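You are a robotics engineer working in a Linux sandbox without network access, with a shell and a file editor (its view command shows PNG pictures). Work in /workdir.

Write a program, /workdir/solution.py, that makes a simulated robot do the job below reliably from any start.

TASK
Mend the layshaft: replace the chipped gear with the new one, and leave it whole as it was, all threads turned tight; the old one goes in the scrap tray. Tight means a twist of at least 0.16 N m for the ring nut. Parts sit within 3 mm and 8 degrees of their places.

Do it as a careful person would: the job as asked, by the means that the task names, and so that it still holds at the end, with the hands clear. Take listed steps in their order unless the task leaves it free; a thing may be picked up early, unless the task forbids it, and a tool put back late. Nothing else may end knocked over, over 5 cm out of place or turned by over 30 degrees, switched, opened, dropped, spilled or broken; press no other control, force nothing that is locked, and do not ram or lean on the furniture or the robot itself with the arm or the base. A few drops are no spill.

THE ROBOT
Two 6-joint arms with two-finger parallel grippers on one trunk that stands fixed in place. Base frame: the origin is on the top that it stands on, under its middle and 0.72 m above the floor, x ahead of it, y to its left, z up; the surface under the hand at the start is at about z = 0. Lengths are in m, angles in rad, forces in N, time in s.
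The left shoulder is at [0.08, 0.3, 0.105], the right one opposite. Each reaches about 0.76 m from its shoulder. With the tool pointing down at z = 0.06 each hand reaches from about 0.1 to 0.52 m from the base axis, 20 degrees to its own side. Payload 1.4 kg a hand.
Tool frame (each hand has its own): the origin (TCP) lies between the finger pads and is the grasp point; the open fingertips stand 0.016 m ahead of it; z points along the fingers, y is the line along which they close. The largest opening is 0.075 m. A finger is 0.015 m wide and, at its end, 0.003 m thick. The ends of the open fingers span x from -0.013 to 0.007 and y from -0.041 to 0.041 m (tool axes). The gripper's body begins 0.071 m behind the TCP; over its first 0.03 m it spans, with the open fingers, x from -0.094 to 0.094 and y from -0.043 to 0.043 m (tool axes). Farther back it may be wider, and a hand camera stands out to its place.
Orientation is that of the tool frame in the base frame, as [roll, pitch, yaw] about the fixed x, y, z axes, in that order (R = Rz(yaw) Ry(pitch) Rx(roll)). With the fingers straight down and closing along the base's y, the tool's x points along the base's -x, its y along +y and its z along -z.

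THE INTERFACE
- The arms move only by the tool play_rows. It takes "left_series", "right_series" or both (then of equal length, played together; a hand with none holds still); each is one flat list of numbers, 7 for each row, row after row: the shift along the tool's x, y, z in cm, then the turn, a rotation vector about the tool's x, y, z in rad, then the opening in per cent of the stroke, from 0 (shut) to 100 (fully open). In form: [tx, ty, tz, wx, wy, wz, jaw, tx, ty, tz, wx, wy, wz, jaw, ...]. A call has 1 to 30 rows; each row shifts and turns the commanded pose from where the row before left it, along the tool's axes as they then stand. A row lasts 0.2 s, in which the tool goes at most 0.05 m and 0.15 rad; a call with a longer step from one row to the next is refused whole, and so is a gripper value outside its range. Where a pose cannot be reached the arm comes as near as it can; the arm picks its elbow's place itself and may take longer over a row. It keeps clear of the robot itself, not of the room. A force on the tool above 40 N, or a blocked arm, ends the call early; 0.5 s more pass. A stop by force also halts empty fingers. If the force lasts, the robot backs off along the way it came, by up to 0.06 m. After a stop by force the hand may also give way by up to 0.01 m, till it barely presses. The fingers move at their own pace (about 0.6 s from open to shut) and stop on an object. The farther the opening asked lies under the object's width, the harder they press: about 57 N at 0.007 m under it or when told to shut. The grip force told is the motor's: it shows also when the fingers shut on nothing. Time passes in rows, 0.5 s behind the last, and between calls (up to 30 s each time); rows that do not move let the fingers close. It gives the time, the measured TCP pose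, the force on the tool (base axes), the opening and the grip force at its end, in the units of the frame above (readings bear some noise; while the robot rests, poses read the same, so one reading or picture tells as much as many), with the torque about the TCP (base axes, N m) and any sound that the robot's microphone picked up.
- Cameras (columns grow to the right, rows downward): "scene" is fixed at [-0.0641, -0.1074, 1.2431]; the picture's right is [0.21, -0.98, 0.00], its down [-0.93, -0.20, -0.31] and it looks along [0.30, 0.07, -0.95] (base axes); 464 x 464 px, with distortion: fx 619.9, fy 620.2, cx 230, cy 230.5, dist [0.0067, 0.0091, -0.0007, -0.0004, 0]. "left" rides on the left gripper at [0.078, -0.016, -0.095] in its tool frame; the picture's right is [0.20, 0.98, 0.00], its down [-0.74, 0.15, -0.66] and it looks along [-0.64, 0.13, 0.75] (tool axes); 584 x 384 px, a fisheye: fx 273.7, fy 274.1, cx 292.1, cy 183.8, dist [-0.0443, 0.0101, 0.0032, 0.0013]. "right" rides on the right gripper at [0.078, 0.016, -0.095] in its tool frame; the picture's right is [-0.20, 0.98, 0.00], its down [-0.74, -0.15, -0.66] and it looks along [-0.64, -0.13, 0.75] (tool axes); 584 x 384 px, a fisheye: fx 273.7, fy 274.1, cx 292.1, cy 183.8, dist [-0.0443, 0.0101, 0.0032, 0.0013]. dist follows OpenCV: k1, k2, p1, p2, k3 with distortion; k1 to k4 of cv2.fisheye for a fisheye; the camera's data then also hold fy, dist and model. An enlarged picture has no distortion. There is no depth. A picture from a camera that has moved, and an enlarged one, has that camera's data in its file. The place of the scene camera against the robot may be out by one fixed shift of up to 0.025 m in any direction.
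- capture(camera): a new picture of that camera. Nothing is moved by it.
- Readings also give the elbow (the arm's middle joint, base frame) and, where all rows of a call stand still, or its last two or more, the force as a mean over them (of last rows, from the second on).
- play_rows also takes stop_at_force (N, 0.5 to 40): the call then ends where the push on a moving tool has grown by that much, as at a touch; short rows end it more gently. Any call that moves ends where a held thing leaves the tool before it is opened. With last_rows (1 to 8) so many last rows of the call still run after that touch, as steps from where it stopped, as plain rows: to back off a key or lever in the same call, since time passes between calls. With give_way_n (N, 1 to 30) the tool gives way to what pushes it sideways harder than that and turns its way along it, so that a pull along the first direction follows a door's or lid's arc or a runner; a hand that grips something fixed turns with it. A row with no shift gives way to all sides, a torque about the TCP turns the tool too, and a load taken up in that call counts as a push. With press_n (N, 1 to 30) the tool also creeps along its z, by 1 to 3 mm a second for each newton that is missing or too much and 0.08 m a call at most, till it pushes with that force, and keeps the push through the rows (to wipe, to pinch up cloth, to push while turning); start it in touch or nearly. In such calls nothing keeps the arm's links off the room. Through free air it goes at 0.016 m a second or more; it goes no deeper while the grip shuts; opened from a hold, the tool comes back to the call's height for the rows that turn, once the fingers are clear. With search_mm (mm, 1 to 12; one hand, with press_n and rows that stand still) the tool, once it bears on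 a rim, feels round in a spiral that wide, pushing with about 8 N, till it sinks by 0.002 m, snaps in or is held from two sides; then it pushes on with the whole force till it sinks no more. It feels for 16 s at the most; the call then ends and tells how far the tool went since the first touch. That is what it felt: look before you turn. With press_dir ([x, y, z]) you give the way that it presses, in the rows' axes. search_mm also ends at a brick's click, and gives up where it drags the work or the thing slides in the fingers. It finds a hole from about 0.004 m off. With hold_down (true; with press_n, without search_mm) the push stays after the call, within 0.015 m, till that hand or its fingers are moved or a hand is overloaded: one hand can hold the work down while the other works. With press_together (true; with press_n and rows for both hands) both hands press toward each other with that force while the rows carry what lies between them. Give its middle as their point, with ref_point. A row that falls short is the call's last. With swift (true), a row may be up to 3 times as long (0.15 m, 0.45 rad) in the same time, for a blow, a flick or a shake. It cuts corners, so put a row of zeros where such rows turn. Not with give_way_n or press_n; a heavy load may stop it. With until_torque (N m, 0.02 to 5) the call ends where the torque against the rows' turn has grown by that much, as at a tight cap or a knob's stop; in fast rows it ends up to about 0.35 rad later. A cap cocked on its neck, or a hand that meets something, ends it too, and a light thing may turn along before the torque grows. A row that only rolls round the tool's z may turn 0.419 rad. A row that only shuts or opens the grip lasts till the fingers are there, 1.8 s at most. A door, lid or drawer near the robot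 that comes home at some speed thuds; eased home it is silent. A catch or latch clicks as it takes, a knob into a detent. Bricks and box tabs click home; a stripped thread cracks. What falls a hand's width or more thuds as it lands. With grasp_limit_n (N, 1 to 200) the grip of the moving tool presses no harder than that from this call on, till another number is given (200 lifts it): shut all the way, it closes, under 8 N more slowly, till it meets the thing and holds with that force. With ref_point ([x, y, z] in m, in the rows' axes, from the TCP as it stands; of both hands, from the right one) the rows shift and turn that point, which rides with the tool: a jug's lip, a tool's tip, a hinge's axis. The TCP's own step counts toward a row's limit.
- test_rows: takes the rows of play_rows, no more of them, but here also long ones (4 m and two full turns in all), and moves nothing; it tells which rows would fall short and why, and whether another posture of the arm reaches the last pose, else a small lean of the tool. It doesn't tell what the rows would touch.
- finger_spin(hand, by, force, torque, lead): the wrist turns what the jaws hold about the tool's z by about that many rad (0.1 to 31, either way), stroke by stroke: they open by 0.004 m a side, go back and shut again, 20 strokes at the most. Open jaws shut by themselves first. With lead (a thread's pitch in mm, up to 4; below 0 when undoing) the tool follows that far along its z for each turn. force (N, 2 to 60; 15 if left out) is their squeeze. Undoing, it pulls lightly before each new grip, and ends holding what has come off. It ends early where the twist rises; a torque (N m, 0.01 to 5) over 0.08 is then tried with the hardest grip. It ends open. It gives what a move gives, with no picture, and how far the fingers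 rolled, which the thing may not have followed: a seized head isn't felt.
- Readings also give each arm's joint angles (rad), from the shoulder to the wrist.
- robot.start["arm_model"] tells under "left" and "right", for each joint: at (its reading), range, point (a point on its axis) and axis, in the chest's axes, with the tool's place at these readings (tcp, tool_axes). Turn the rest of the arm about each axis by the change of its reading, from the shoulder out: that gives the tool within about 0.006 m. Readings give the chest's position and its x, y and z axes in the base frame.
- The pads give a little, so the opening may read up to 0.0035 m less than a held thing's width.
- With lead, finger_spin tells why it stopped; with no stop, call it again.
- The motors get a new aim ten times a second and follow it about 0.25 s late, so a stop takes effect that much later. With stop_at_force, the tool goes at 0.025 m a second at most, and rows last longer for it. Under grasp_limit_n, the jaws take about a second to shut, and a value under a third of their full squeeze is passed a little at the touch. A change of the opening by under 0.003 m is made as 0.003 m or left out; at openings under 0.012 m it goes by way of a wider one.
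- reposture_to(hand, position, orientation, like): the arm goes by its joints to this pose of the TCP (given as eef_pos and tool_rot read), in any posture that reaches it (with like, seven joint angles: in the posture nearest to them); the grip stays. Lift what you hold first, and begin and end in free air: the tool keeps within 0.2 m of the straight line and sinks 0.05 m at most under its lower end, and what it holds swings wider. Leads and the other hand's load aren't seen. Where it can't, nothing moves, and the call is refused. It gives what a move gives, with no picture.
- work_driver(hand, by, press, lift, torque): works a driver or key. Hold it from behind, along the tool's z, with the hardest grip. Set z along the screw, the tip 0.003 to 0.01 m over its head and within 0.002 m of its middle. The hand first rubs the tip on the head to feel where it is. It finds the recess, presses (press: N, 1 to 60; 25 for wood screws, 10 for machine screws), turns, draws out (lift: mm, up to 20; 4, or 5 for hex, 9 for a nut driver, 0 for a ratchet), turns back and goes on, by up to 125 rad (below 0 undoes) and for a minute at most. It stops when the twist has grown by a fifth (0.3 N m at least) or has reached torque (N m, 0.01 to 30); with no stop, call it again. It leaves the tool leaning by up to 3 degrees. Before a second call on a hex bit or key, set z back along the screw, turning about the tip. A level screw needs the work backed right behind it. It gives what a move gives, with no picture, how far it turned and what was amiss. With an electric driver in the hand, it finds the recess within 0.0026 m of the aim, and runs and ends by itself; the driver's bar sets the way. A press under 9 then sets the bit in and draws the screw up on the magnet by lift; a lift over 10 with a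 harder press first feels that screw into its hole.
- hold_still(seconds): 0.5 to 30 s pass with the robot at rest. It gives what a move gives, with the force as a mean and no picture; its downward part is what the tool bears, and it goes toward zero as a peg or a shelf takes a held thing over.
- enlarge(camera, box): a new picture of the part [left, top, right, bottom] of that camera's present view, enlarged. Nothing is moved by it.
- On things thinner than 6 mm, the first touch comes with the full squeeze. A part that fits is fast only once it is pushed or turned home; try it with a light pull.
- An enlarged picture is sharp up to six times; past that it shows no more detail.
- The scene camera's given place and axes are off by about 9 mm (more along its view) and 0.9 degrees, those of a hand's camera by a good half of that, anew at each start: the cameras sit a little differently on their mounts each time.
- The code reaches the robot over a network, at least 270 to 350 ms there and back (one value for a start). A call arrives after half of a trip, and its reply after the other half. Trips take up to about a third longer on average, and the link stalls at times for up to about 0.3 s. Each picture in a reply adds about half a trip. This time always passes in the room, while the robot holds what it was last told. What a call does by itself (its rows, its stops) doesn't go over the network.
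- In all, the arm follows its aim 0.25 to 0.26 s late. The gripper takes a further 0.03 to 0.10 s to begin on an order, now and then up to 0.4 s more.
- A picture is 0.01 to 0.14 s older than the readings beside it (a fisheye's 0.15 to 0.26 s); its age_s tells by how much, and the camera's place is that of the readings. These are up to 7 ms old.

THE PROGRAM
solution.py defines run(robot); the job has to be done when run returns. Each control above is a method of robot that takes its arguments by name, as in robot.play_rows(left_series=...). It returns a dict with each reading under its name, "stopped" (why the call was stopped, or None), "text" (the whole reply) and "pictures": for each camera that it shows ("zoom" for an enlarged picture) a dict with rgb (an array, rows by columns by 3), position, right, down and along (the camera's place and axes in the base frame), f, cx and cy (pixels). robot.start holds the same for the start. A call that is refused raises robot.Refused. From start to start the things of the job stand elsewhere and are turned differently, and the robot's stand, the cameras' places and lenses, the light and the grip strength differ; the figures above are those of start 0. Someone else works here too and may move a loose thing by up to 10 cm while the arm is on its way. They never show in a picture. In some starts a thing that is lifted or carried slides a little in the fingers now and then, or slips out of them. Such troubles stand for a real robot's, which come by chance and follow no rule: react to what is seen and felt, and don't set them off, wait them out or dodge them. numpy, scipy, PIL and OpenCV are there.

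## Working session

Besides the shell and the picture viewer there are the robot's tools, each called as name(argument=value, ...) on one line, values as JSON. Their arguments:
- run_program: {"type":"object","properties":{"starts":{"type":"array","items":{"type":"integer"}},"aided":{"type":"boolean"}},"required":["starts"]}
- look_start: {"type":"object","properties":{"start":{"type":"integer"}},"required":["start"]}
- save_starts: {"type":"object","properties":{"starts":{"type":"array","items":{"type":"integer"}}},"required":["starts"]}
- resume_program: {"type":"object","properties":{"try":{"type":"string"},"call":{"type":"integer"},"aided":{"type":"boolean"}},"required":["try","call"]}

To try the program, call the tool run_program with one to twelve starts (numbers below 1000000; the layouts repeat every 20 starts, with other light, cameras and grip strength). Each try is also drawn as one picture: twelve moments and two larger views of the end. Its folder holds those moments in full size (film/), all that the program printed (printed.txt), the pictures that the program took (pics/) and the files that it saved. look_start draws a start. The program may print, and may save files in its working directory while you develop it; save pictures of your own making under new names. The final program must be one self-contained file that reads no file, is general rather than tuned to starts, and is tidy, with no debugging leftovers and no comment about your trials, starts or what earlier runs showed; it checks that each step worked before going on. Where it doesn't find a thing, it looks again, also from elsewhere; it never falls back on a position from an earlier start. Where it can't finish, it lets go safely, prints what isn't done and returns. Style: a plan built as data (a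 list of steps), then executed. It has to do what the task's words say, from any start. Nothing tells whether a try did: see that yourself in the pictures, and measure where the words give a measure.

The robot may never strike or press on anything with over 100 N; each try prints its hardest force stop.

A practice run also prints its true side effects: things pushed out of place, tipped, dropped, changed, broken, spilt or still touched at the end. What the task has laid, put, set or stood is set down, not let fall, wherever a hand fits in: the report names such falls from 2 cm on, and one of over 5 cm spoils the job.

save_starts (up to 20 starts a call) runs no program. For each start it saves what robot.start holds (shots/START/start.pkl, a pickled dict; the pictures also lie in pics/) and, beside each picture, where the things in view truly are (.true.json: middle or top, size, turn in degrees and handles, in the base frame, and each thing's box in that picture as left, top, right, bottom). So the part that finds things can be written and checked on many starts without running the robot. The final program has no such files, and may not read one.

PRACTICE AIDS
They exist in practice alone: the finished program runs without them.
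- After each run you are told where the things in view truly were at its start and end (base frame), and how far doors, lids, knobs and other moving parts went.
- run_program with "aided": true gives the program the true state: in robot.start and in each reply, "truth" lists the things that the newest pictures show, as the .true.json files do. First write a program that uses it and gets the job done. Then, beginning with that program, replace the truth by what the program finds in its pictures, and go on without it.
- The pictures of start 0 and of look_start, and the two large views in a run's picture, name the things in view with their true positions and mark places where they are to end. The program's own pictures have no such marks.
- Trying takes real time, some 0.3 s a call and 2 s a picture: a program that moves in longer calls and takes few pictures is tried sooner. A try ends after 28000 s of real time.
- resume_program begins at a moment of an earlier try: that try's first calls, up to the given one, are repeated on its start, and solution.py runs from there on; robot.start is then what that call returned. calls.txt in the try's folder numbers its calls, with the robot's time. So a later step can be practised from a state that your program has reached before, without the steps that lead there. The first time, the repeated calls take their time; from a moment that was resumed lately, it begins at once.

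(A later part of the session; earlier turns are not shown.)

```bash
cd /workdir; cut -c1-170 runs/010_start3/printed.txt | sed 's/\[(\[0.32, 0.05, 0.069\], -90.0, 0)\]//' | head -90
```

```text
[0.32 0.06] -0.0
87 [-8.91 19.96 14.47  0.27 -0.01 -1.73]
0 6.0 131 [ 20.16  -5.57 -14.43  -0.47   1.25  -0.53]
60 10.0 152 [ 0.47  5.    1.12  0.09  0.82 -0.16]
-60 8.0 134 [-7.61 -7.19 -1.54 -0.1  -0.69  0.36]
-30 6.0 150 [ 4.74  0.41  0.33 -0.17  0.63 -0.43]
30 4.0 186 [ 3.43  4.15  1.17 -0.02 -0.16  0.15]
90 0.0 154 [-1.83  6.17 -0.8   0.1   0.19  0.13]
mount [-5.84 -2.34  4.2  -0.41 -0.37  0.04] 0.9537037037037037
calib 0.8636055865076897 [-0.57 -0.48  0.67  0.99 -1.94 -2.03] [ 0.28  0.63 -0.36] [-315.29  -48.77    0.06]
lean 2.0
  sight 180 [-0.48 -0.64  0.08  0.43 -0.08  0.19]
  sight 164 [-1.17 -1.14  0.2   0.01 -0.33 -0.16]
turn 0 t 37.7 p [ -1.95  -1.22 132.31] yaw 14.1 lag [ 1.41  1.08  0.01  0.46 -0.44  1.02] F [ 5.9 -5.   4.7] M [ 0.01  0.02 -0.07] w 26.4 55.1  
  sight 157 [ 2.31  2.69  1.3  -0.78  0.41 -0.1 ]
[([0.32, 0.05, 0.12], 29.0, 0)] 
  sight 167 [-1.79 -1.21  0.04  0.99 -0.19  0.33]
turn 1 t 52.0 p [ -0.41  -0.1  132.15] yaw 14.3 lag [-0.13 -0.04  0.5  -0.2  -0.15  0.83] F [ 5.2 -2.9  2.8] M [-0.1  -0.02 -0.07] w 27.3 15.6  
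  sight 157 [ 1.62  1.88  1.52 -0.82  0.25 -0.2 ]
[([0.32, 0.05, 0.12], 147.0, 0)] 
turn 2 t 66.0 p [  0.82  -0.12 133.81] yaw 14.3 lag [-1.36 -0.02 -0.84 -0.09 -0.02  0.91] F [ 5.  -3.7  2.9] M [-0.09 -0.03 -0.1 ] w 26.7 15.3  
  sight 156 [ 0.27  0.4   0.21 -0.   -0.16  0.03]
[([0.32, 0.05, 0.121], -93.0, 0)] 
turn 3 t 79.8 p [  1.83   0.5  133.41] yaw 14.2 lag [-2.37 -0.64 -0.1   0.1   0.2   0.99] F [ 7.  -4.9  4.1] M [ 0.02 -0.02 -0.11] w 26.7 15.5  
  sight 153 [ 0.39  0.03 -0.44  0.05 -0.03 -0.01]
[([0.32, 0.05, 0.121], 26.0, 0)] 
  sight 172 [-2.77 -2.29 -0.03  0.82 -0.01  0.03]
turn 4 t 94.2 p [ -0.57  -0.09 132.77] yaw 14.5 lag [ 0.03 -0.05  0.86 -0.22  0.45  0.69] F [-0.7  0.9  0.1] M [-0.13 -0.06 -0.07] w 27.0 15.6  
  sight 155 [ 2.16  2.13  2.05 -0.91  0.08 -0.07]
[([0.32, 0.05, 0.121], 144.0, 0)] 
turn 5 t 108.2 p [  0.83   0.27 133.13] yaw 14.2 lag [-1.37 -0.41  0.84 -0.12  0.02  0.92] F [-3.8  3.6  0. ] M [-0.23 -0.05 -0.05] w 27.0 15.8  
  sight 152 [ 0.31  0.17 -0.16 -0.07 -0.02  0.01]
[([0.32, 0.05, 0.122], -96.0, 0)] 
turn 6 t 122.1 p [  1.11   0.46 134.64] yaw 14.3 lag [-1.65 -0.6  -0.34 -0.12  0.4   0.85] F [ 4.6 -3.4  1.4] M [-0.09 -0.15 -0.07] w 27.0 15.8  
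pull t 123.4 p [  0.33   0.12 135.49] yaw 14.3 lag [-0.87 -0.27  2.8  -0.33  0.14  0.85] F [ -8.3   6.7 -14.7] M [-0.17 -0.1  -0.07] w 27.0 15.8  
  sight 153 [ 0.35 -0.3  -0.99  0.16 -0.06  0.01]
[([0.32, 0.05, 0.122], 23.0, 0)] 
  sight 171 [-2.53 -1.45  1.39  0.59 -0.04  0.21]
turn 7 t 138.8 p [  0.08  -0.05 134.9 ] yaw 14.6 lag [-0.62 -0.1  -0.27 -0.05 -0.04  0.54] F [ 4.3 -3.9  4.2] M [-0.04 -0.04 -0.08] w 27.0 15.7  
pull t 140.1 p [ -0.04   0.05 135.98] yaw 14.6 lag [-0.5  -0.19  2.64 -0.13 -0.13  0.54] F [ -7.2   5.8 -13.1] M [-0.11 -0.03 -0.06] w 27.0 15.2  
  sight 156 [ 1.31  1.44 -0.12 -0.57  0.24 -0.25]
[([0.32, 0.05, 0.123], 142.0, 0)] 
turn 8 t 155.2 p [  0.37   0.06 134.83] yaw 14.2 lag [-0.91 -0.2   0.12 -0.37  0.09  1.  ] F [ 2.6 -0.6  0.2] M [-0.17 -0.03 -0.09] w 27.0 15.6  
pull t 156.4 p [  0.78  -0.29 135.68] yaw 14.2 lag [-1.32  0.14  3.28 -0.51 -0.08  1.  ] F [-7.3  4.8 -8.1] M [-0.14 -0.06 -0.09] w 27.0 16.5  
  sight 154 [ 0.6   0.5   0.2  -0.05 -0.03  0.15]
[([0.32, 0.05, 0.123], -99.0, 0)] 
turn 9 t 171.5 p [  0.6    0.46 133.83] yaw 14.5 lag [-1.14 -0.6   1.46 -0.25  0.46  0.62] F [ 0.6 -0.5 -1.2] M [-0.03  0.04 -0.07] w 27.0 15.4  
pull t 172.8 p [  1.29   0.8  135.12] yaw 14.7 lag [-1.83 -0.94  4.17 -0.47  0.2   0.5 ] F [-7.6  6.1 -8.2] M [-0.13 -0.08  0.  ] w 27.0 15.2  
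  sight 153 [-0.34 -0.28 -0.26 -0.01 -0.   -0.21]
[([0.32, 0.05, 0.124], 22.0, 0)] 
  sight 168 [-2.18 -1.4   1.64  0.61 -0.14  0.25]
turn 10 t 188.4 p [ -0.45  -0.08 134.91] yaw 14.3 lag [-0.09 -0.06  0.71  0.04  0.28  0.83] F [-1.   1.3  0. ] M [-0.13 -0.08 -0.07] w 27.0 16.2  
pull t 189.7 p [  0.09   0.39 135.89] yaw 14.4 lag [-0.63 -0.54  3.72 -0.25 -0.08  0.71] F [-9.1  6.8 -7.3] M [-0.16 -0.07  0.03] w 27.0 15.5  
  sight 154 [ 1.23  1.04 -0.03 -0.55  0.02 -0.19]
[([0.32, 0.05, 0.124], 140.0, 0)] 
turn 11 t 204.4 p [  0.97  -0.01 137.15] yaw 14.4 lag [-1.51 -0.13 -1.2   0.19  0.31  0.77] F [ 5.3 -3.1  3.4] M [ 0.02 -0.01 -0.04] w 27.0 16.0  
pull t 205.6 p [  0.47  -0.09 137.34] yaw 14.4 lag [-1.01 -0.05  2.61 -0.1  -0.04  0.78] F [ -6.2   6.  -11.9] M [-0.11 -0.08 -0.05] w 27.0 15.9  
  sight 155 [ 0.3   0.36  0.15 -0.07  0.09 -0.05]
[([0.32, 0.05, 0.124], -102.0, 0)] 
turn 12 t 220.5 p [  0.74  -0.19 136.48] yaw 14.2 lag [-1.28  0.05 -0.2  -0.13  0.03  1.  ] F [ 6.7 -5.4  2.4] M [ 0.04  0.02 -0.11] w 27.0 15.6  
pull t 221.7 p [  0.59  -0.56 136.39] yaw 14.0 lag [-1.13  0.41  3.89 -0.4  -0.12  1.11] F [ -6.5   5.3 -11.9] M [-0.14 -0.06 -0.07] w 27.0 15.8  
  sight 153 [ 0.26  0.59  0.53 -0.04  0.02  0.12]
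[([0.32, 0.05, 0.125], 18.0, 0)] 
  sight 169 [-1.6  -1.64  0.8   0.8   0.02  0.15]
turn 13 t 237.1 p [  0.     0.18 136.61] yaw 14.4 lag [-0.54 -0.32 -0.01  0.04  0.31  0.79] F [ 3.3 -2.3  0.5] M [0.03 0.   0.  ] w 26.7 14.8  
pull t 238.5 p [  0.39   0.77 137.36] yaw 14.5 lag [-0.93 -0.91  3.24 -0.18  0.05  0.67] F [ -8.4   7.3 -14. ] M [-0.1  -0.12 -0.01] w 26.7 15.0  
  sight 155 [ 0.96  1.17  0.16 -0.74 -0.06 -0.24]
[([0.32, 0.05, 0.125], 137.0, 0)] 
turn 14 t 253.6 p [ -0.09  -0.63 137.02] yaw 14.1 lag [-0.45  0.49 -0.08 -0.17  0.37  1.01] F [ 4.5 -4.7  3.2] M [-0.01  0.05 -0.1 ] w 26.7 15.8  
pull t 254.9 p [ -0.48  -0.3  136.98] yaw 14.1 lag [-0.06  0.16  3.96 -0.39  0.1   1.01] F [ -6.8   5.6 -11. ] M [-0.15 -0.11 -0.03] w 26.7 15.9  
  sight 154 [ 1.42  0.61  0.51 -0.19 -0.03  0.19]
[([0.32, 0.05, 0.126], -105.0, 0)] 
turn 15 t 269.8 p [  1.81  -0.18 137.11] yaw 14.7 lag [-2.35  0.03  0.16 -0.22  0.54  0.47] F [ 5.2 -4.2  4.4] M [ 0.01  0.06 -0.06] w 27.3 15.8  
pull t 271.0 p [  1.36   0.14 137.9 ] yaw 14.8 lag [-1.9  -0.28  3.37 -0.4   0.32  0.36] F [ -6.1   5.5 -12.1] M [-0.15 -0.11 -0.02] w 27.3 16.1  
  sight 150 [-0.61  0.03 -0.54  0.11  0.01 -0.11]
[([0.32, 0.05, 0.126], 15.0, 0)] 
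  sight 171 [-1.8  -1.57  1.1   0.86  0.01  0.2 ]
turn 16 t 286.4 p [  0.2    0.54 137.3 ] yaw 14.1 lag [-0.74 -0.68  0.3  -0.43  0.22  1.03] F [ 3.5 -3.5  1.7] M [-0.25 -0.12 -0.04] w 26.7 14.3  
pull t 287.7 p [  0.24  -0.03 138.09] yaw 14.2 lag [-0.78 -0.11  3.51 -0.43  0.22  0.98] F [ -8.9   7.5 -14.2] M [-0.16 -0.09 -0.07] w 26.7 15.0  
  sight 154 [ 1.05  1.91  0.49 -0.77  0.13 -0.25]
[([0.32, 0.05, 0.126], 134.0, 0)] 
turn 17 t 302.7 p [  0.52   0.28 138.46] yaw 14.4 lag [-1.06 -0.42 -0.53  0.02  0.31  0.76] F [ 3.7 -2.8  3. ] M [-0.15 -0.11 -0.09] w 26.7 15.8  
pull t 304.0 p [  0.31   0.46 138.14] yaw 14.4 lag [-0.85 -0.6   3.79 -0.27 -0.04  0.77] F [ -6.6   5.8 -10.1] M [-0.14 -0.12 -0.03] w 26.7 16.0  
  sight 155 [ 0.15 -0.34  0.45 -0.04 -0.17  0.06]
[([0.32, 0.05, 0.127], -106.0, 0)] 
turn 18 t 319.0 p [  1.52   0.13 137.3 ] yaw 14.3 lag [-2.06 -0.27  0.96 -0.11  0.54  0.81] F [ 5.9 -4.2  3.4] M [ 0.09  0.06 -0.04] w 27.0 15.8  
pull t 320.5 p [  1.7   -0.31 141.75] yaw 14.5 lag [-2.24  0.16  0.51  0.09  0.68  0.7 ] F [-2.7  0.8 -3.2] M [ 0.01 -0.05 -0.03] w 27.0 15.4  
  sight 154 [-0.13  0.14  0.23  0.01  0.   -0.04]
[([0.32, 0.049, 0.132], 13.0, 1)] 
```

```bash
cd /workdir && ls dev runs && cat dev/build.sh && cat dev/p1_geo.py
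```

```text
dev:
base0.py
build.sh
kin.py
lg.py
mont.py
p1_geo.py
p2_vis.py
p3_hand.py
t1.py
t2.py
t3.py
t4.py
t5.py
t6.py
t7.py
vis.py
x1.py
x2.py
x_common.py

runs:
002_start13
003_start14
003_start2
004_start3
005_start3
005_start8
006_start10
007_start3
008_start3
009_start3
010_start3
cd /workdir; cat dev/p1_geo.py dev/p2_vis.py dev/p3_hand.py dev/x_common.py "$@" > solution.py
"""Replaces the chipped gear of a gearbox layshaft.

All work is planned in the shaft's frame: origin on the bench under the shaft, z up.
Each hand finds its own joint and camera errors from pictures of the shaft's green plate.
"""
import cv2
import numpy as np
from scipy.ndimage import gaussian_filter1d
from scipy.optimize import least_squares
from scipy.spatial.transform import Rotation

MM = 1e-3
DEG = np.pi / 180
UP = np.array([0.0, 0.0, 1.0])


class Trouble(Exception):
    """A step did not work."""


# ---------------------------------------------------------------- geometry

def pose(position=(0, 0, 0), rotation=np.eye(3)):
    frame = np.eye(4)
    frame[:3, :3], frame[:3, 3] = rotation, position
    return frame


def inverse(frame):
    return pose(-frame[:3, :3].T @ frame[:3, 3], frame[:3, :3].T)


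def turn(vector):
    return cv2.Rodrigues(np.asarray(vector, float))[0]


def turn_vector(rotation):
    return Rotation.from_matrix(rotation).as_rotvec()


def twist(six):
    return pose(six[:3], turn(six[3:6]))


def apply(frame, points):
    return np.asarray(points) @ frame[:3, :3].T + frame[:3, 3]


def shifted(frame, by):
    return pose(frame[:3, 3] + by, frame[:3, :3])


def difference(goal, frame):
    """Shift and turn, in the outer axes, that lead from frame to goal."""
    return np.r_[goal[:3, 3] - frame[:3, 3], turn_vector(goal[:3, :3] @ frame[:3, :3].T)]


def displaced(frame, six):
    return pose(frame[:3, 3] + six[:3], turn(six[3:]) @ frame[:3, :3])


def upright(position, yaw=0.0):
    return pose(position, turn(UP * yaw))


def heading(frame):
    return np.arctan2(-frame[0, 1], frame[1, 1])


def pointing(yaw, lean=0.0):
    """Tool axes with the fingers down, leaning away from the camera about their closing line."""
    return turn(UP * yaw) @ turn([0, -lean, 0]) @ np.diag([-1.0, 1.0, -1.0])


def wrap(angle, period=2 * np.pi):
    return (angle + period / 2) % period - period / 2


def unit(vectors):
    return vectors / (np.linalg.norm(vectors, axis=-1, keepdims=True) + 1e-12)


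class Chain:
    """Kinematics of one arm in the base frame."""
    JOINTS = [0, 1, 3, 4, 5, 6]

    def __init__(self, model, chest):
        self.home, self.limits, points, axes = (
            np.array(model[key], float)[self.JOINTS] for key in ("at", "range", "point", "axis"))
        self.points, self.axes = points + chest, unit(axes)
        self.tool = pose(np.add(model["tcp"], chest),
                         Rotation.from_matrix(np.transpose(model["tool_axes"])).as_matrix())

    def walk(self, joints):
        """The tool's pose and its Jacobian."""
        frame, points, axes = np.eye(4), [], []
        for point, axis, angle in zip(self.points, self.axes, joints - self.home):
            points.append(apply(frame, point))
            axes.append(frame[:3, :3] @ axis)
            rotation = turn(axis * angle)
            frame = frame @ pose(point - rotation @ point, rotation)
        frame = frame @ self.tool
        return frame, np.c_[np.cross(axes, frame[:3, 3] - points), axes].T

    def forward(self, joints):
        return self.walk(joints)[0]

    def solve(self, goal, joints):
        """The joint angles nearest to the given ones that reach the goal, or None."""
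        joints = np.array(joints)
        for _ in range(40):
            frame, jacobian = self.walk(joints)
            error = difference(goal, frame)
            if np.abs(error).max() < 1e-5:
                return joints
            step = np.linalg.solve(jacobian.T @ jacobian + 1e-6 * np.eye(6), jacobian.T @ error)
            joints += step * min(1.0, 0.4 / np.abs(step).max())
        return None
```

```bash
cd /workdir && cat dev/p2_vis.py
```

```text
# ---------------------------------------------------------------- pictures

class View:
    """A picture with its lens."""

    def __init__(self, picture):
        self.image = np.asarray(picture["rgb"], np.float32)
        self.focal = np.array([picture["f"], picture.get("fy", picture["f"])])
        self.centre = np.array([picture["cx"], picture["cy"]])
        self.fisheye = picture["dist"] if picture.get("model") == "fisheye" else None
        axes = np.c_[picture["right"], picture["down"], picture["along"]]
        self.told = pose(picture["position"], Rotation.from_matrix(axes).as_matrix())

    def project(self, points):
        """Pixels of points given in the camera's frame."""
        flat, depth = points[..., :2], points[..., 2:]
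        if self.fisheye is None:
            return flat / np.maximum(depth, 1e-4) * self.focal + self.centre
        radius = np.linalg.norm(flat, axis=-1, keepdims=True) + 1e-12
        angle = np.arctan2(radius, depth)
        bent = angle * np.polyval(np.r_[self.fisheye[::-1], 1], angle ** 2)
        return flat / radius * bent * self.focal + self.centre

    def sample(self, pixels, image=None):
        """Colours at these pixels; NaN outside the picture."""
        image = self.image if image is None else image
        grid = pixels.reshape(-1, pixels.shape[-2], 2).astype(np.float32)
        colours = cv2.remap(image, grid, None, cv2.INTER_LINEAR, borderValue=(np.nan,) * 4)
        return colours.reshape(pixels.shape[:-1] + image.shape[2:])

    def outline(self, frame, points, tangents):
        """Pixels of edge points and the edges' normals in the picture."""
        pixels = self.project(apply(frame, points))
        along = unit(self.project(apply(frame, points + 1e-4 * tangents)) - pixels)
        return pixels, np.stack([-along[..., 1], along[..., 0]], -1)

    def from_above(self, camera, middle, half, cell):
        """The picture laid on the level plane through middle, and that plane's points."""
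        steps = np.arange(-half, half + cell / 2, cell)
        grid = np.stack(np.meshgrid(steps, steps, [0.0], indexing="ij"), -1)[:, :, 0] + middle
        return self.sample(self.project(apply(inverse(camera), grid))), grid


def greenness(colours):
    return (colours[..., 1] - colours[..., 0]) / (colours[..., 1] + colours[..., 0] + 12)


def green_along(lines):
    level = np.nan_to_num(lines[..., 1] + lines[..., 0]).mean(1, keepdims=True)
    return (lines[..., 1] - lines[..., 0]) / (level + 12)


def darkness(colours):
    return -np.log(colours.mean(-1) + 12)


def trace(view, frame, points, tangents, reach, measure):
    """Looks across each model edge, reach pixels either way, for the steepest change.

    measure turns the colours along those lines into the steepness that counts. Gives the
    model points, the pixels found, the normals and the steepness there.
    """
    pixels, normals = view.outline(frame, points, tangents)
    steps = np.arange(-reach - 4, reach + 4.1, 0.5)
    lines = pixels[:, None] + steps[:, None] * normals[:, None]
    along = normals[:, None, ::-1] * [1, -1]
    steep = np.nan_to_num(measure(sum(view.sample(lines + k * along) for k in (-1, 0, 1)) / 3))
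    best = steep[:, 8:-8].argmax(1) + 8
    before, peak, after = (steep[np.arange(len(best)), best + k] for k in (-1, 0, 1))
    fine = np.clip((before - after) / np.minimum(before - 2 * peak + after, -1e-9) / 2, -1, 1)
    found = pixels + (steps[best] + fine / 2)[:, None] * normals
    return points, found, normals, np.where((peak >= before) & (peak >= after), peak, 0)


def falling(quantity):
    return lambda colours: -2 * gaussian_filter1d(quantity(colours), 2.0, axis=1, order=1)


def clear(edges, least):
    return tuple(column[edges[3] > least] for column in edges)


def misfit(view, frame, edges):
    points, found, normals, _ = edges
    return ((view.project(apply(frame, points)) - found) * normals).sum(1)


def robust(residuals, size, slack):
    """Minimises residuals(x) -> (measured, prior); far-off measurements count little."""
    def weighed(x):
        measured, prior = residuals(x)
        return np.r_[np.sign(measured) * np.sqrt(np.log1p((measured / slack) ** 2)), prior]
    return least_squares(weighed, np.zeros(size), x_scale=0.01, max_nfev=15).x


def polyline(corners, spacing):
    points, tangents = [], []
    for start, end in zip(corners[:-1], corners[1:]):
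        count = max(1, round(np.linalg.norm(end - start) / spacing))
        points.append(start + np.outer((np.arange(count) + 0.5) / count, end - start))
        tangents.append(np.tile(unit(end - start), (count, 1)))
    return np.vstack(points), np.vstack(tangents)


def circle(radius, height, count):
    angles = np.arange(count) * 2 * np.pi / count
    outward = np.c_[np.cos(angles), np.sin(angles), np.zeros(count)]
    return outward * radius + UP * height, np.cross(UP, outward)


# ---------------------------------------------------------------- the plate and the fingers

BOARD_TOP = 12 * MM
PLATE_HALF = np.array([60, 70]) * MM
PLATE_TOP = 30 * MM
PLATE_ROUND = 2 * MM
SHAFT_TOP = 126 * MM
TIP_AHEAD = 16 * MM
FINGER_OUTLINE = np.array([[-13, 0, 5.5], [-4.5, 0, 16], [6, 0, 16], [6, 1.0, 16.2],
                           [6, 2.2, 16.7], [6, 3.1, 15.6], [6, 6.1, -1]]) * MM


def plate_outline(eye):
    """The plate's rounded top edges as seen from eye, less those over a side in plain view."""
    corners = np.array([[1, -1], [1, 1], [-1, 1], [-1, -1], [1, -1]]) * PLATE_HALF
    points, tangents = polyline(np.c_[corners, np.full(5, PLATE_TOP)], 2.5 * MM)
    outward = np.cross(tangents, UP)
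    slant = np.arctan2(((points - eye) * outward).sum(1), eye[2] - PLATE_TOP)
    grazed = np.maximum(slant, 0)[:, None]
    points += PLATE_ROUND * ((np.cos(grazed) - 1) * outward + (np.sin(grazed) - 1) * UP)
    points[slant < -20 * DEG, 2] = BOARD_TOP + PLATE_ROUND
    by_cleat = np.abs((points * tangents).sum(1)) < 30 * MM
    keep = (slant > -11 * DEG) | ((slant < -20 * DEG) & ~by_cleat)
    return points[keep], tangents[keep]


def fit_plate(view, camera, reaches):
    """Refines the camera's pose in the shaft's frame; gives it and how many edge points agree."""
    spread = np.r_[[20 * MM] * 3, [5 * DEG] * 3]
    agreeing = 0
    for reach in reaches:
        edges = clear(trace(view, inverse(camera), *plate_outline(camera[:3, 3]), reach,
                            falling(green_along)), 0.025)
        if len(edges[0]) < 20:
            return camera, 0
        camera = camera @ twist(robust(
            lambda x: (misfit(view, inverse(camera @ twist(x)), edges), x / spread), 6, reach / 8))
        agreeing = int((np.abs(misfit(view, inverse(camera), edges)) < 0.6).sum())
    return camera, agreeing


def find_rectangle(view, camera, middle, half_sides, shade, yaws):
    """The pose and score of the level rectangle whose shade best exceeds that of its surround."""
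    cell, border = 4 * MM, 20 * MM
    colours, grid = view.from_above(camera, middle, 0.32, cell)
    shades = np.nan_to_num(shade(colours))
    steps = np.arange(-30, 31) * cell
    offsets = np.stack(np.meshgrid(steps, steps, indexing="ij"), -1)
    best, found = -np.inf, None
    for yaw in yaws:
        beyond = (np.abs(offsets @ turn(UP * yaw)[:2, :2]) - half_sides).max(-1)
        inside, around = (beyond < 0) & (beyond > -1.5 * border), (beyond > 0) & (beyond < border)
        score = cv2.filter2D(shades, -1, inside / inside.sum() - around / around.sum(),
                             borderType=cv2.BORDER_CONSTANT)
        if score.max() > best:
            best = score.max()
            found = upright(grid[np.unravel_index(score.argmax(), score.shape)] * [1, 1, 0], yaw)
    return found, best


def find_plate(view, camera):
    """The rough pose of the plate in the base frame, or None."""
    plate, score = find_rectangle(view, camera, [0.25, 0, PLATE_TOP], PLATE_HALF,
                                  lambda colours: np.clip(greenness(colours), -0.15, 0.15),
                                  np.arange(-44, 45, 4) * DEG)
    return plate if score > 0.06 else None


def finger_outline(side, width):
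    corners = (FINGER_OUTLINE + [0, width / 2, 0]) * [1, side, 1]
    return polyline(corners[::-side], 0.7 * MM)


def fit_mount(views, mount, width):
    """The camera's true pose on the gripper, from the open fingertips in like pictures."""
    view = views[0]
    shade = darkness(cv2.GaussianBlur(np.max([v.image for v in views], 0), (0, 0), 1.2))
    slope = np.stack(np.gradient(shade)[::-1], -1)
    slope = (slope / (np.linalg.norm(slope, axis=-1, keepdims=True) + 0.03)).astype(np.float32)
    shifts = np.stack(np.meshgrid(*[np.arange(-60, 61)] * 2), -1).reshape(-1, 1, 2)
    outlines = [finger_outline(side, width) for side in (-1, 1)]
    tips, seen = [], []
    for points, tangents in outlines:
        pixels, normals = view.outline(inverse(mount), points, tangents)
        score = -np.nansum(view.sample(pixels + shifts, slope) * normals, (1, 2))
        tips.append(points.mean(0))
        seen.append(view.project(apply(inverse(mount), tips[-1])) + shifts[score.argmax(), 0])
    shift = least_squares(lambda x: (view.project(apply(
        inverse(shifted(mount, x)), tips)) - seen).ravel(), np.zeros(3), x_scale=MM).x
    mount = shifted(mount, shift)
    points, tangents = (np.vstack(column) for column in zip(*outlines))
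    spread = np.r_[[5 * MM] * 3, [0.1 * DEG] * 3]
    for reach in (5, 3, 2):
        traced = [clear(trace(v, inverse(mount), points, tangents, reach, falling(darkness)), 0.06)
                  for v in views]
        edges = tuple(np.concatenate(column) for column in zip(*traced))
        mount = displaced(mount, robust(lambda x: (
            misfit(view, inverse(displaced(mount, x)), edges), x / spread), 6, 0.7))
    agreeing = (np.abs(misfit(view, inverse(mount), edges)) < 1).sum()
    return mount, agreeing / (len(points) * len(views))
```

```bash
cd /workdir && cat dev/p3_hand.py dev/x_common.py dev/x2.py
```

```text
# ---------------------------------------------------------------- the arms

STROKE = 75 * MM
WORK_BOX = [172, 0, 412, 240]


class Link:
    """The robot with its newest readings."""

    def __init__(self, robot):
        self.robot, self.readings = robot, robot.start

    def call(self, control, **arguments):
        self.readings = {**self.readings, **getattr(self.robot, control)(**arguments)}
        return self.readings


class Hand:
    """One arm, moved by the true pose of its tool in the shaft's frame."""

    def __init__(self, link, side):
        self.link, self.side = link, side
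        self.sign = 1 if side == "left" else -1
        start = link.robot.start
        self.chain = Chain(start["arm_model"][side], np.array(start["chest position"]))
        told = pose(start[side + "_eef_pos"],
                    Rotation.from_euler("xyz", start[side + "_tool_rot"]).as_matrix())
        self.mount = inverse(told) @ View(start["pictures"][side]).told
        self.base = np.eye(4)
        self.offsets, self.tip, self.fix = np.zeros(6), np.zeros(3), np.zeros(6)
        self.sightings = []
        self.jaw = STROKE
        self.aim = self.joints

    def read(self, name):
        return np.array(self.link.readings[f"{self.side}_{name}"])

    @property
    def joints(self):
        return self.read("joint angles")[Chain.JOINTS]

    @property
    def width(self):
        return float(self.read("width"))

    @property
    def tool(self):
        return self.tool_at(self.joints)

    @property
    def camera(self):
        return self.tool @ self.mount

    def tool_at(self, joints):
        frame = self.base @ self.chain.forward(joints + self.offsets) @ pose(self.tip)
        return displaced(frame, self.fix)

    def bearing(self, position):
        """The direction from the arm's foot to a position."""
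        away = np.asarray(position) - apply(self.base, self.chain.points[0])
        return np.arctan2(away[1], away[0])

    def solve(self, goal, margin=0.0):
        """Joint readings for a tool pose; None if it is out of reach."""
        seed = self.chain.home.copy()
        outward = self.bearing(goal[:3, 3])
        seed[0] = self.chain.axes[0, 2] * wrap(outward - heading(self.base @ pose(
            rotation=pointing(0))))
        seed[5] = self.chain.axes[5, 2] * wrap(heading(goal) - outward)
        joints = self.chain.solve(
            inverse(self.base) @ displaced(goal, -self.fix) @ pose(-self.tip), seed)
        if joints is None or joints[2] < 0.3 + 4 * margin:
            return None
        joints -= self.offsets
        low, high = self.chain.limits.T
        return joints if np.all((joints > low + margin) & (joints < high - margin)) else None

    def rows(self, start, stops, speed):
        """Rows from joint angles start through stops, each of (joint angles, opening)."""
        rows, frame = [], self.chain.forward(start)
        for joints, jaw in stops:
            gap = difference(self.chain.forward(joints), frame)
            count = int(max(np.linalg.norm(gap[:3]) / speed, np.linalg.norm(gap[3:]) / 0.13)) + 1
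            while True:
                frames = [self.chain.forward(q) for q in np.linspace(start, joints, count + 1)]
                steps = [inverse(a) @ b for a, b in zip(frames, frames[1:])]
                steps = np.array([np.r_[s[:3, 3] * 100, turn_vector(s[:3, :3])] for s in steps])
                if (np.linalg.norm(steps.reshape(-1, 2, 3), axis=2) < [4.5, 0.145]).all():
                    break
                count += 1
            opening = float(np.clip(100 * jaw / STROKE, 0, 100))
            rows += [np.round(step, 6).tolist() + [opening] for step in steps]
            start, frame = joints, frames[-1]
        return rows

    def play(self, stops, speed, from_aim=False, **options):
        """Goes through the stops; gives the reason if the robot stopped short."""
        rows = self.rows(self.aim if from_aim else self.joints, stops, speed)
        self.aim, self.jaw = stops[-1]
        for first in range(0, len(rows), 30):
            series = {self.side + "_series": sum(rows[first:first + 30], [])}
            stopped = self.link.call("play_rows", **series, **options)["stopped"]
            if stopped:
                self.aim = self.joints
                return stopped
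        return None

    def move(self, *goals, speed=30 * MM, jaw=None, from_aim=False, **options):
        stops = [(self.solve(goal), self.jaw if jaw is None else jaw) for goal in goals]
        if any(joints is None for joints, _ in stops):
            raise Trouble(f"the {self.side} hand does not reach a pose")
        return self.play(stops, speed, from_aim, **options)

    def set_jaw(self, width, **options):
        return self.play([(self.aim, width)], MM, True, **options)

    def look(self, box=None):
        if box is None:
            return View(self.link.call("capture", camera=self.side)["pictures"][self.side])
        return View(self.link.call("enlarge", camera=self.side, box=box)["pictures"]["zoom"])

    def believe(self, camera):
        """Takes this camera pose as the true one here and near by."""
        self.fix = np.zeros(6)
        self.fix = difference(camera @ inverse(self.mount), self.tool)

    def calibrate(self):
        """Fits the joints' zeros and the arm's place to the sightings of the plate."""
        base = self.base
        spread = np.r_[[3 * DEG] * 6, 30 * MM, 30 * MM, MM, 5 * DEG, [MM] * 3]
        noise = np.r_[[0.7 * MM] * 3, [0.25 * DEG] * 3]

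        def adopt(x):
            self.offsets, self.base, self.tip = x[:6], upright(x[6:9], x[9]) @ base, x[10:]
            self.base[2, 3], self.fix = x[8], np.zeros(6)

        def residuals(x):
            adopt(x)
            return np.concatenate([difference(camera @ inverse(self.mount), self.tool_at(joints))
                                   / noise for joints, camera in self.sightings] + [x / spread])

        fit = least_squares(residuals, np.zeros(13), x_scale=spread, loss="soft_l1", f_scale=2)
        adopt(fit.x)
        return np.sqrt(np.mean(fit.fun[:-13] ** 2))


import pickle, os
np.set_printoptions(precision=2,suppress=True,linewidth=200)
K=np.array([1e3,1e3,1e3,1/DEG,1/DEG,1/DEG])
LOG=[]
def rec(tag,hand,view):
    LOG.append(dict(tag=tag,side=hand.side,q=hand.joints,width=hand.width,cam=hand.camera,mount=hand.mount,rgb=view.image.astype(np.uint8),focal=view.focal,centre=view.centre,fisheye=view.fisheye,truth=hand.link.readings.get('truth')))
def say(tag,hand,st=None):
    T=hand.tool
    print(tag,'t',hand.link.readings['time'],'p',T[:3,3]*1e3,'yaw %.1f'%(heading(T)/DEG),'lag',difference(hand.tool_at(hand.aim),T)*K,'F',hand.read('force'),'M',hand.read('wrist_torque'),'w %.1f'%(hand.width*1e3),hand.read('grasp_force'),st or '',hand.link.readings.get('sound') or '')
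def dump(hands):
    pickle.dump(LOG,open('log.pkl','wb'))
    pickle.dump({h.side:{k:v for k,v in h.__dict__.items() if k not in('link','chain')}|{'chain':h.chain.__dict__} for h in hands},open('state.pkl','wb'))
def load(link,path):
    hs={}
    for side,d in pickle.load(open(path,'rb')).items():
        h=Hand.__new__(Hand);h.__dict__.update(d);h.link=link;c=Chain.__new__(Chain);c.__dict__.update(d['chain']);h.chain=c;hs[side]=h
    return hs
def stance(hand,position,heights,rolls=(0,),leans=range(0,35,2),off=0):
    for lean in leans:
        if all(hand.solve(pose(np.r_[position[:2],z],pointing(hand.bearing(position)+hand.sign*r*DEG,lean*DEG)),0.03) is not None for z in heights for r in rolls):
            return lean*DEG
def survey(hand):
    s=hand.sign
    hand.move(shifted(hand.tool,[-0.08,0,0.04]),pose([0.25,0.16*s,0.2],pointing(-55*DEG*s,18*DEG)))
    view=hand.look();rec('lookout',hand,view)
    plate=find_plate(view,hand.camera);print(plate[:2,3],heading(plate))
    hand.base=inverse(plate)
    camera,n=fit_plate(view,hand.camera,(20,10,4,2));print(n,difference(camera,hand.camera)*K)
    hand.believe(camera)
    views=[]
    for roll,z,extra in ((0,.175,4),(60,.17,0),(-60,.17,0),(-30,.16,0),(30,.16,0),(90,.16,0)):
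        lean=stance(hand,np.zeros(3),[z],[roll])
        if lean is None: continue
        hand.move(pose([0,0,z],pointing(hand.bearing(np.zeros(3))+s*roll*DEG,lean+extra*DEG)))
        view=hand.look(WORK_BOX)
        camera,n=fit_plate(view,hand.camera,(30,15,6,3));print(roll,lean/DEG,n,difference(camera,hand.camera)*K)
        views.append(view)
        if n>50: hand.sightings.append((hand.joints,camera));hand.believe(camera)
        rec('survey',hand,view)
    m0=hand.mount
    hand.mount,ok=fit_mount(views,hand.mount,hand.width);print('mount',difference(hand.mount,m0)*K,ok)
    print('calib',hand.calibrate(),hand.offsets/DEG,hand.tip*1e3,hand.base[:3,3]*1e3)
def sight(hand,tag='sight'):
    view=hand.look(WORK_BOX)
    camera,n=fit_plate(view,hand.camera,(10,4,3));print('  sight',n,difference(camera,hand.camera)*K)
    if n>40: hand.believe(camera)
    rec(tag,hand,view)
def truth(link,name):
    return [(t['centre'],t['yaw'],t['tilt']) for t in link.readings.get('truth',[]) if t['name']==name and 'centre' in t]
def run(robot):
    link=Link(robot);L=Hand(link,'left');R=Hand(link,'right')
    try:
        survey(L)
        h=L;O=np.zeros(3)
        lean=stance(h,O,[.128,.15],(-60,0,60));print('lean',lean/DEG)
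        y0=h.bearing(O)
        def at(z,roll): 
            R=pointing(y0+roll*DEG,lean)
            return pose(np.r_[0,0,z]-R@[0,0,TIP_AHEAD],R)
        h.move(at(.134,-60),jaw=.040);sight(h)
        z=.116
        h.move(at(z,-60),speed=5*MM);sight(h)
        for k in range(36):
            h.move(at(z,-60))
            h.set_jaw(0.0245 if k else 0)
            z0=z;z+=.00033
            say('turn %d'%k,h,h.move(*[at(z0+(z-z0)*(r+60)/120,r) for r in np.linspace(-60,60,18)[1:]],from_aim=True))
            p=h.tool[2,3]
            if k>5:
                say('pull',h,h.move(at(z+.004,60),from_aim=True,speed=2*MM));rise=h.tool[2,3]-p
            sight(h,'turned')
            print(truth(link,'ring nut'),truth(link,'splined shaft'))
            if k>5:
                if truth(link,'ring nut')[0][0][2]>z+.0065 : break
                h.move(at(z,60),from_aim=True)
            h.set_jaw(.038)
            h.move(*[at(z,r) for r in np.linspace(60,-60,9)[1:]])
            if k%3==0: sight(h)
        rec('nut',h,h.look([250,100,350,200]))
    finally: dump([L,R])
```

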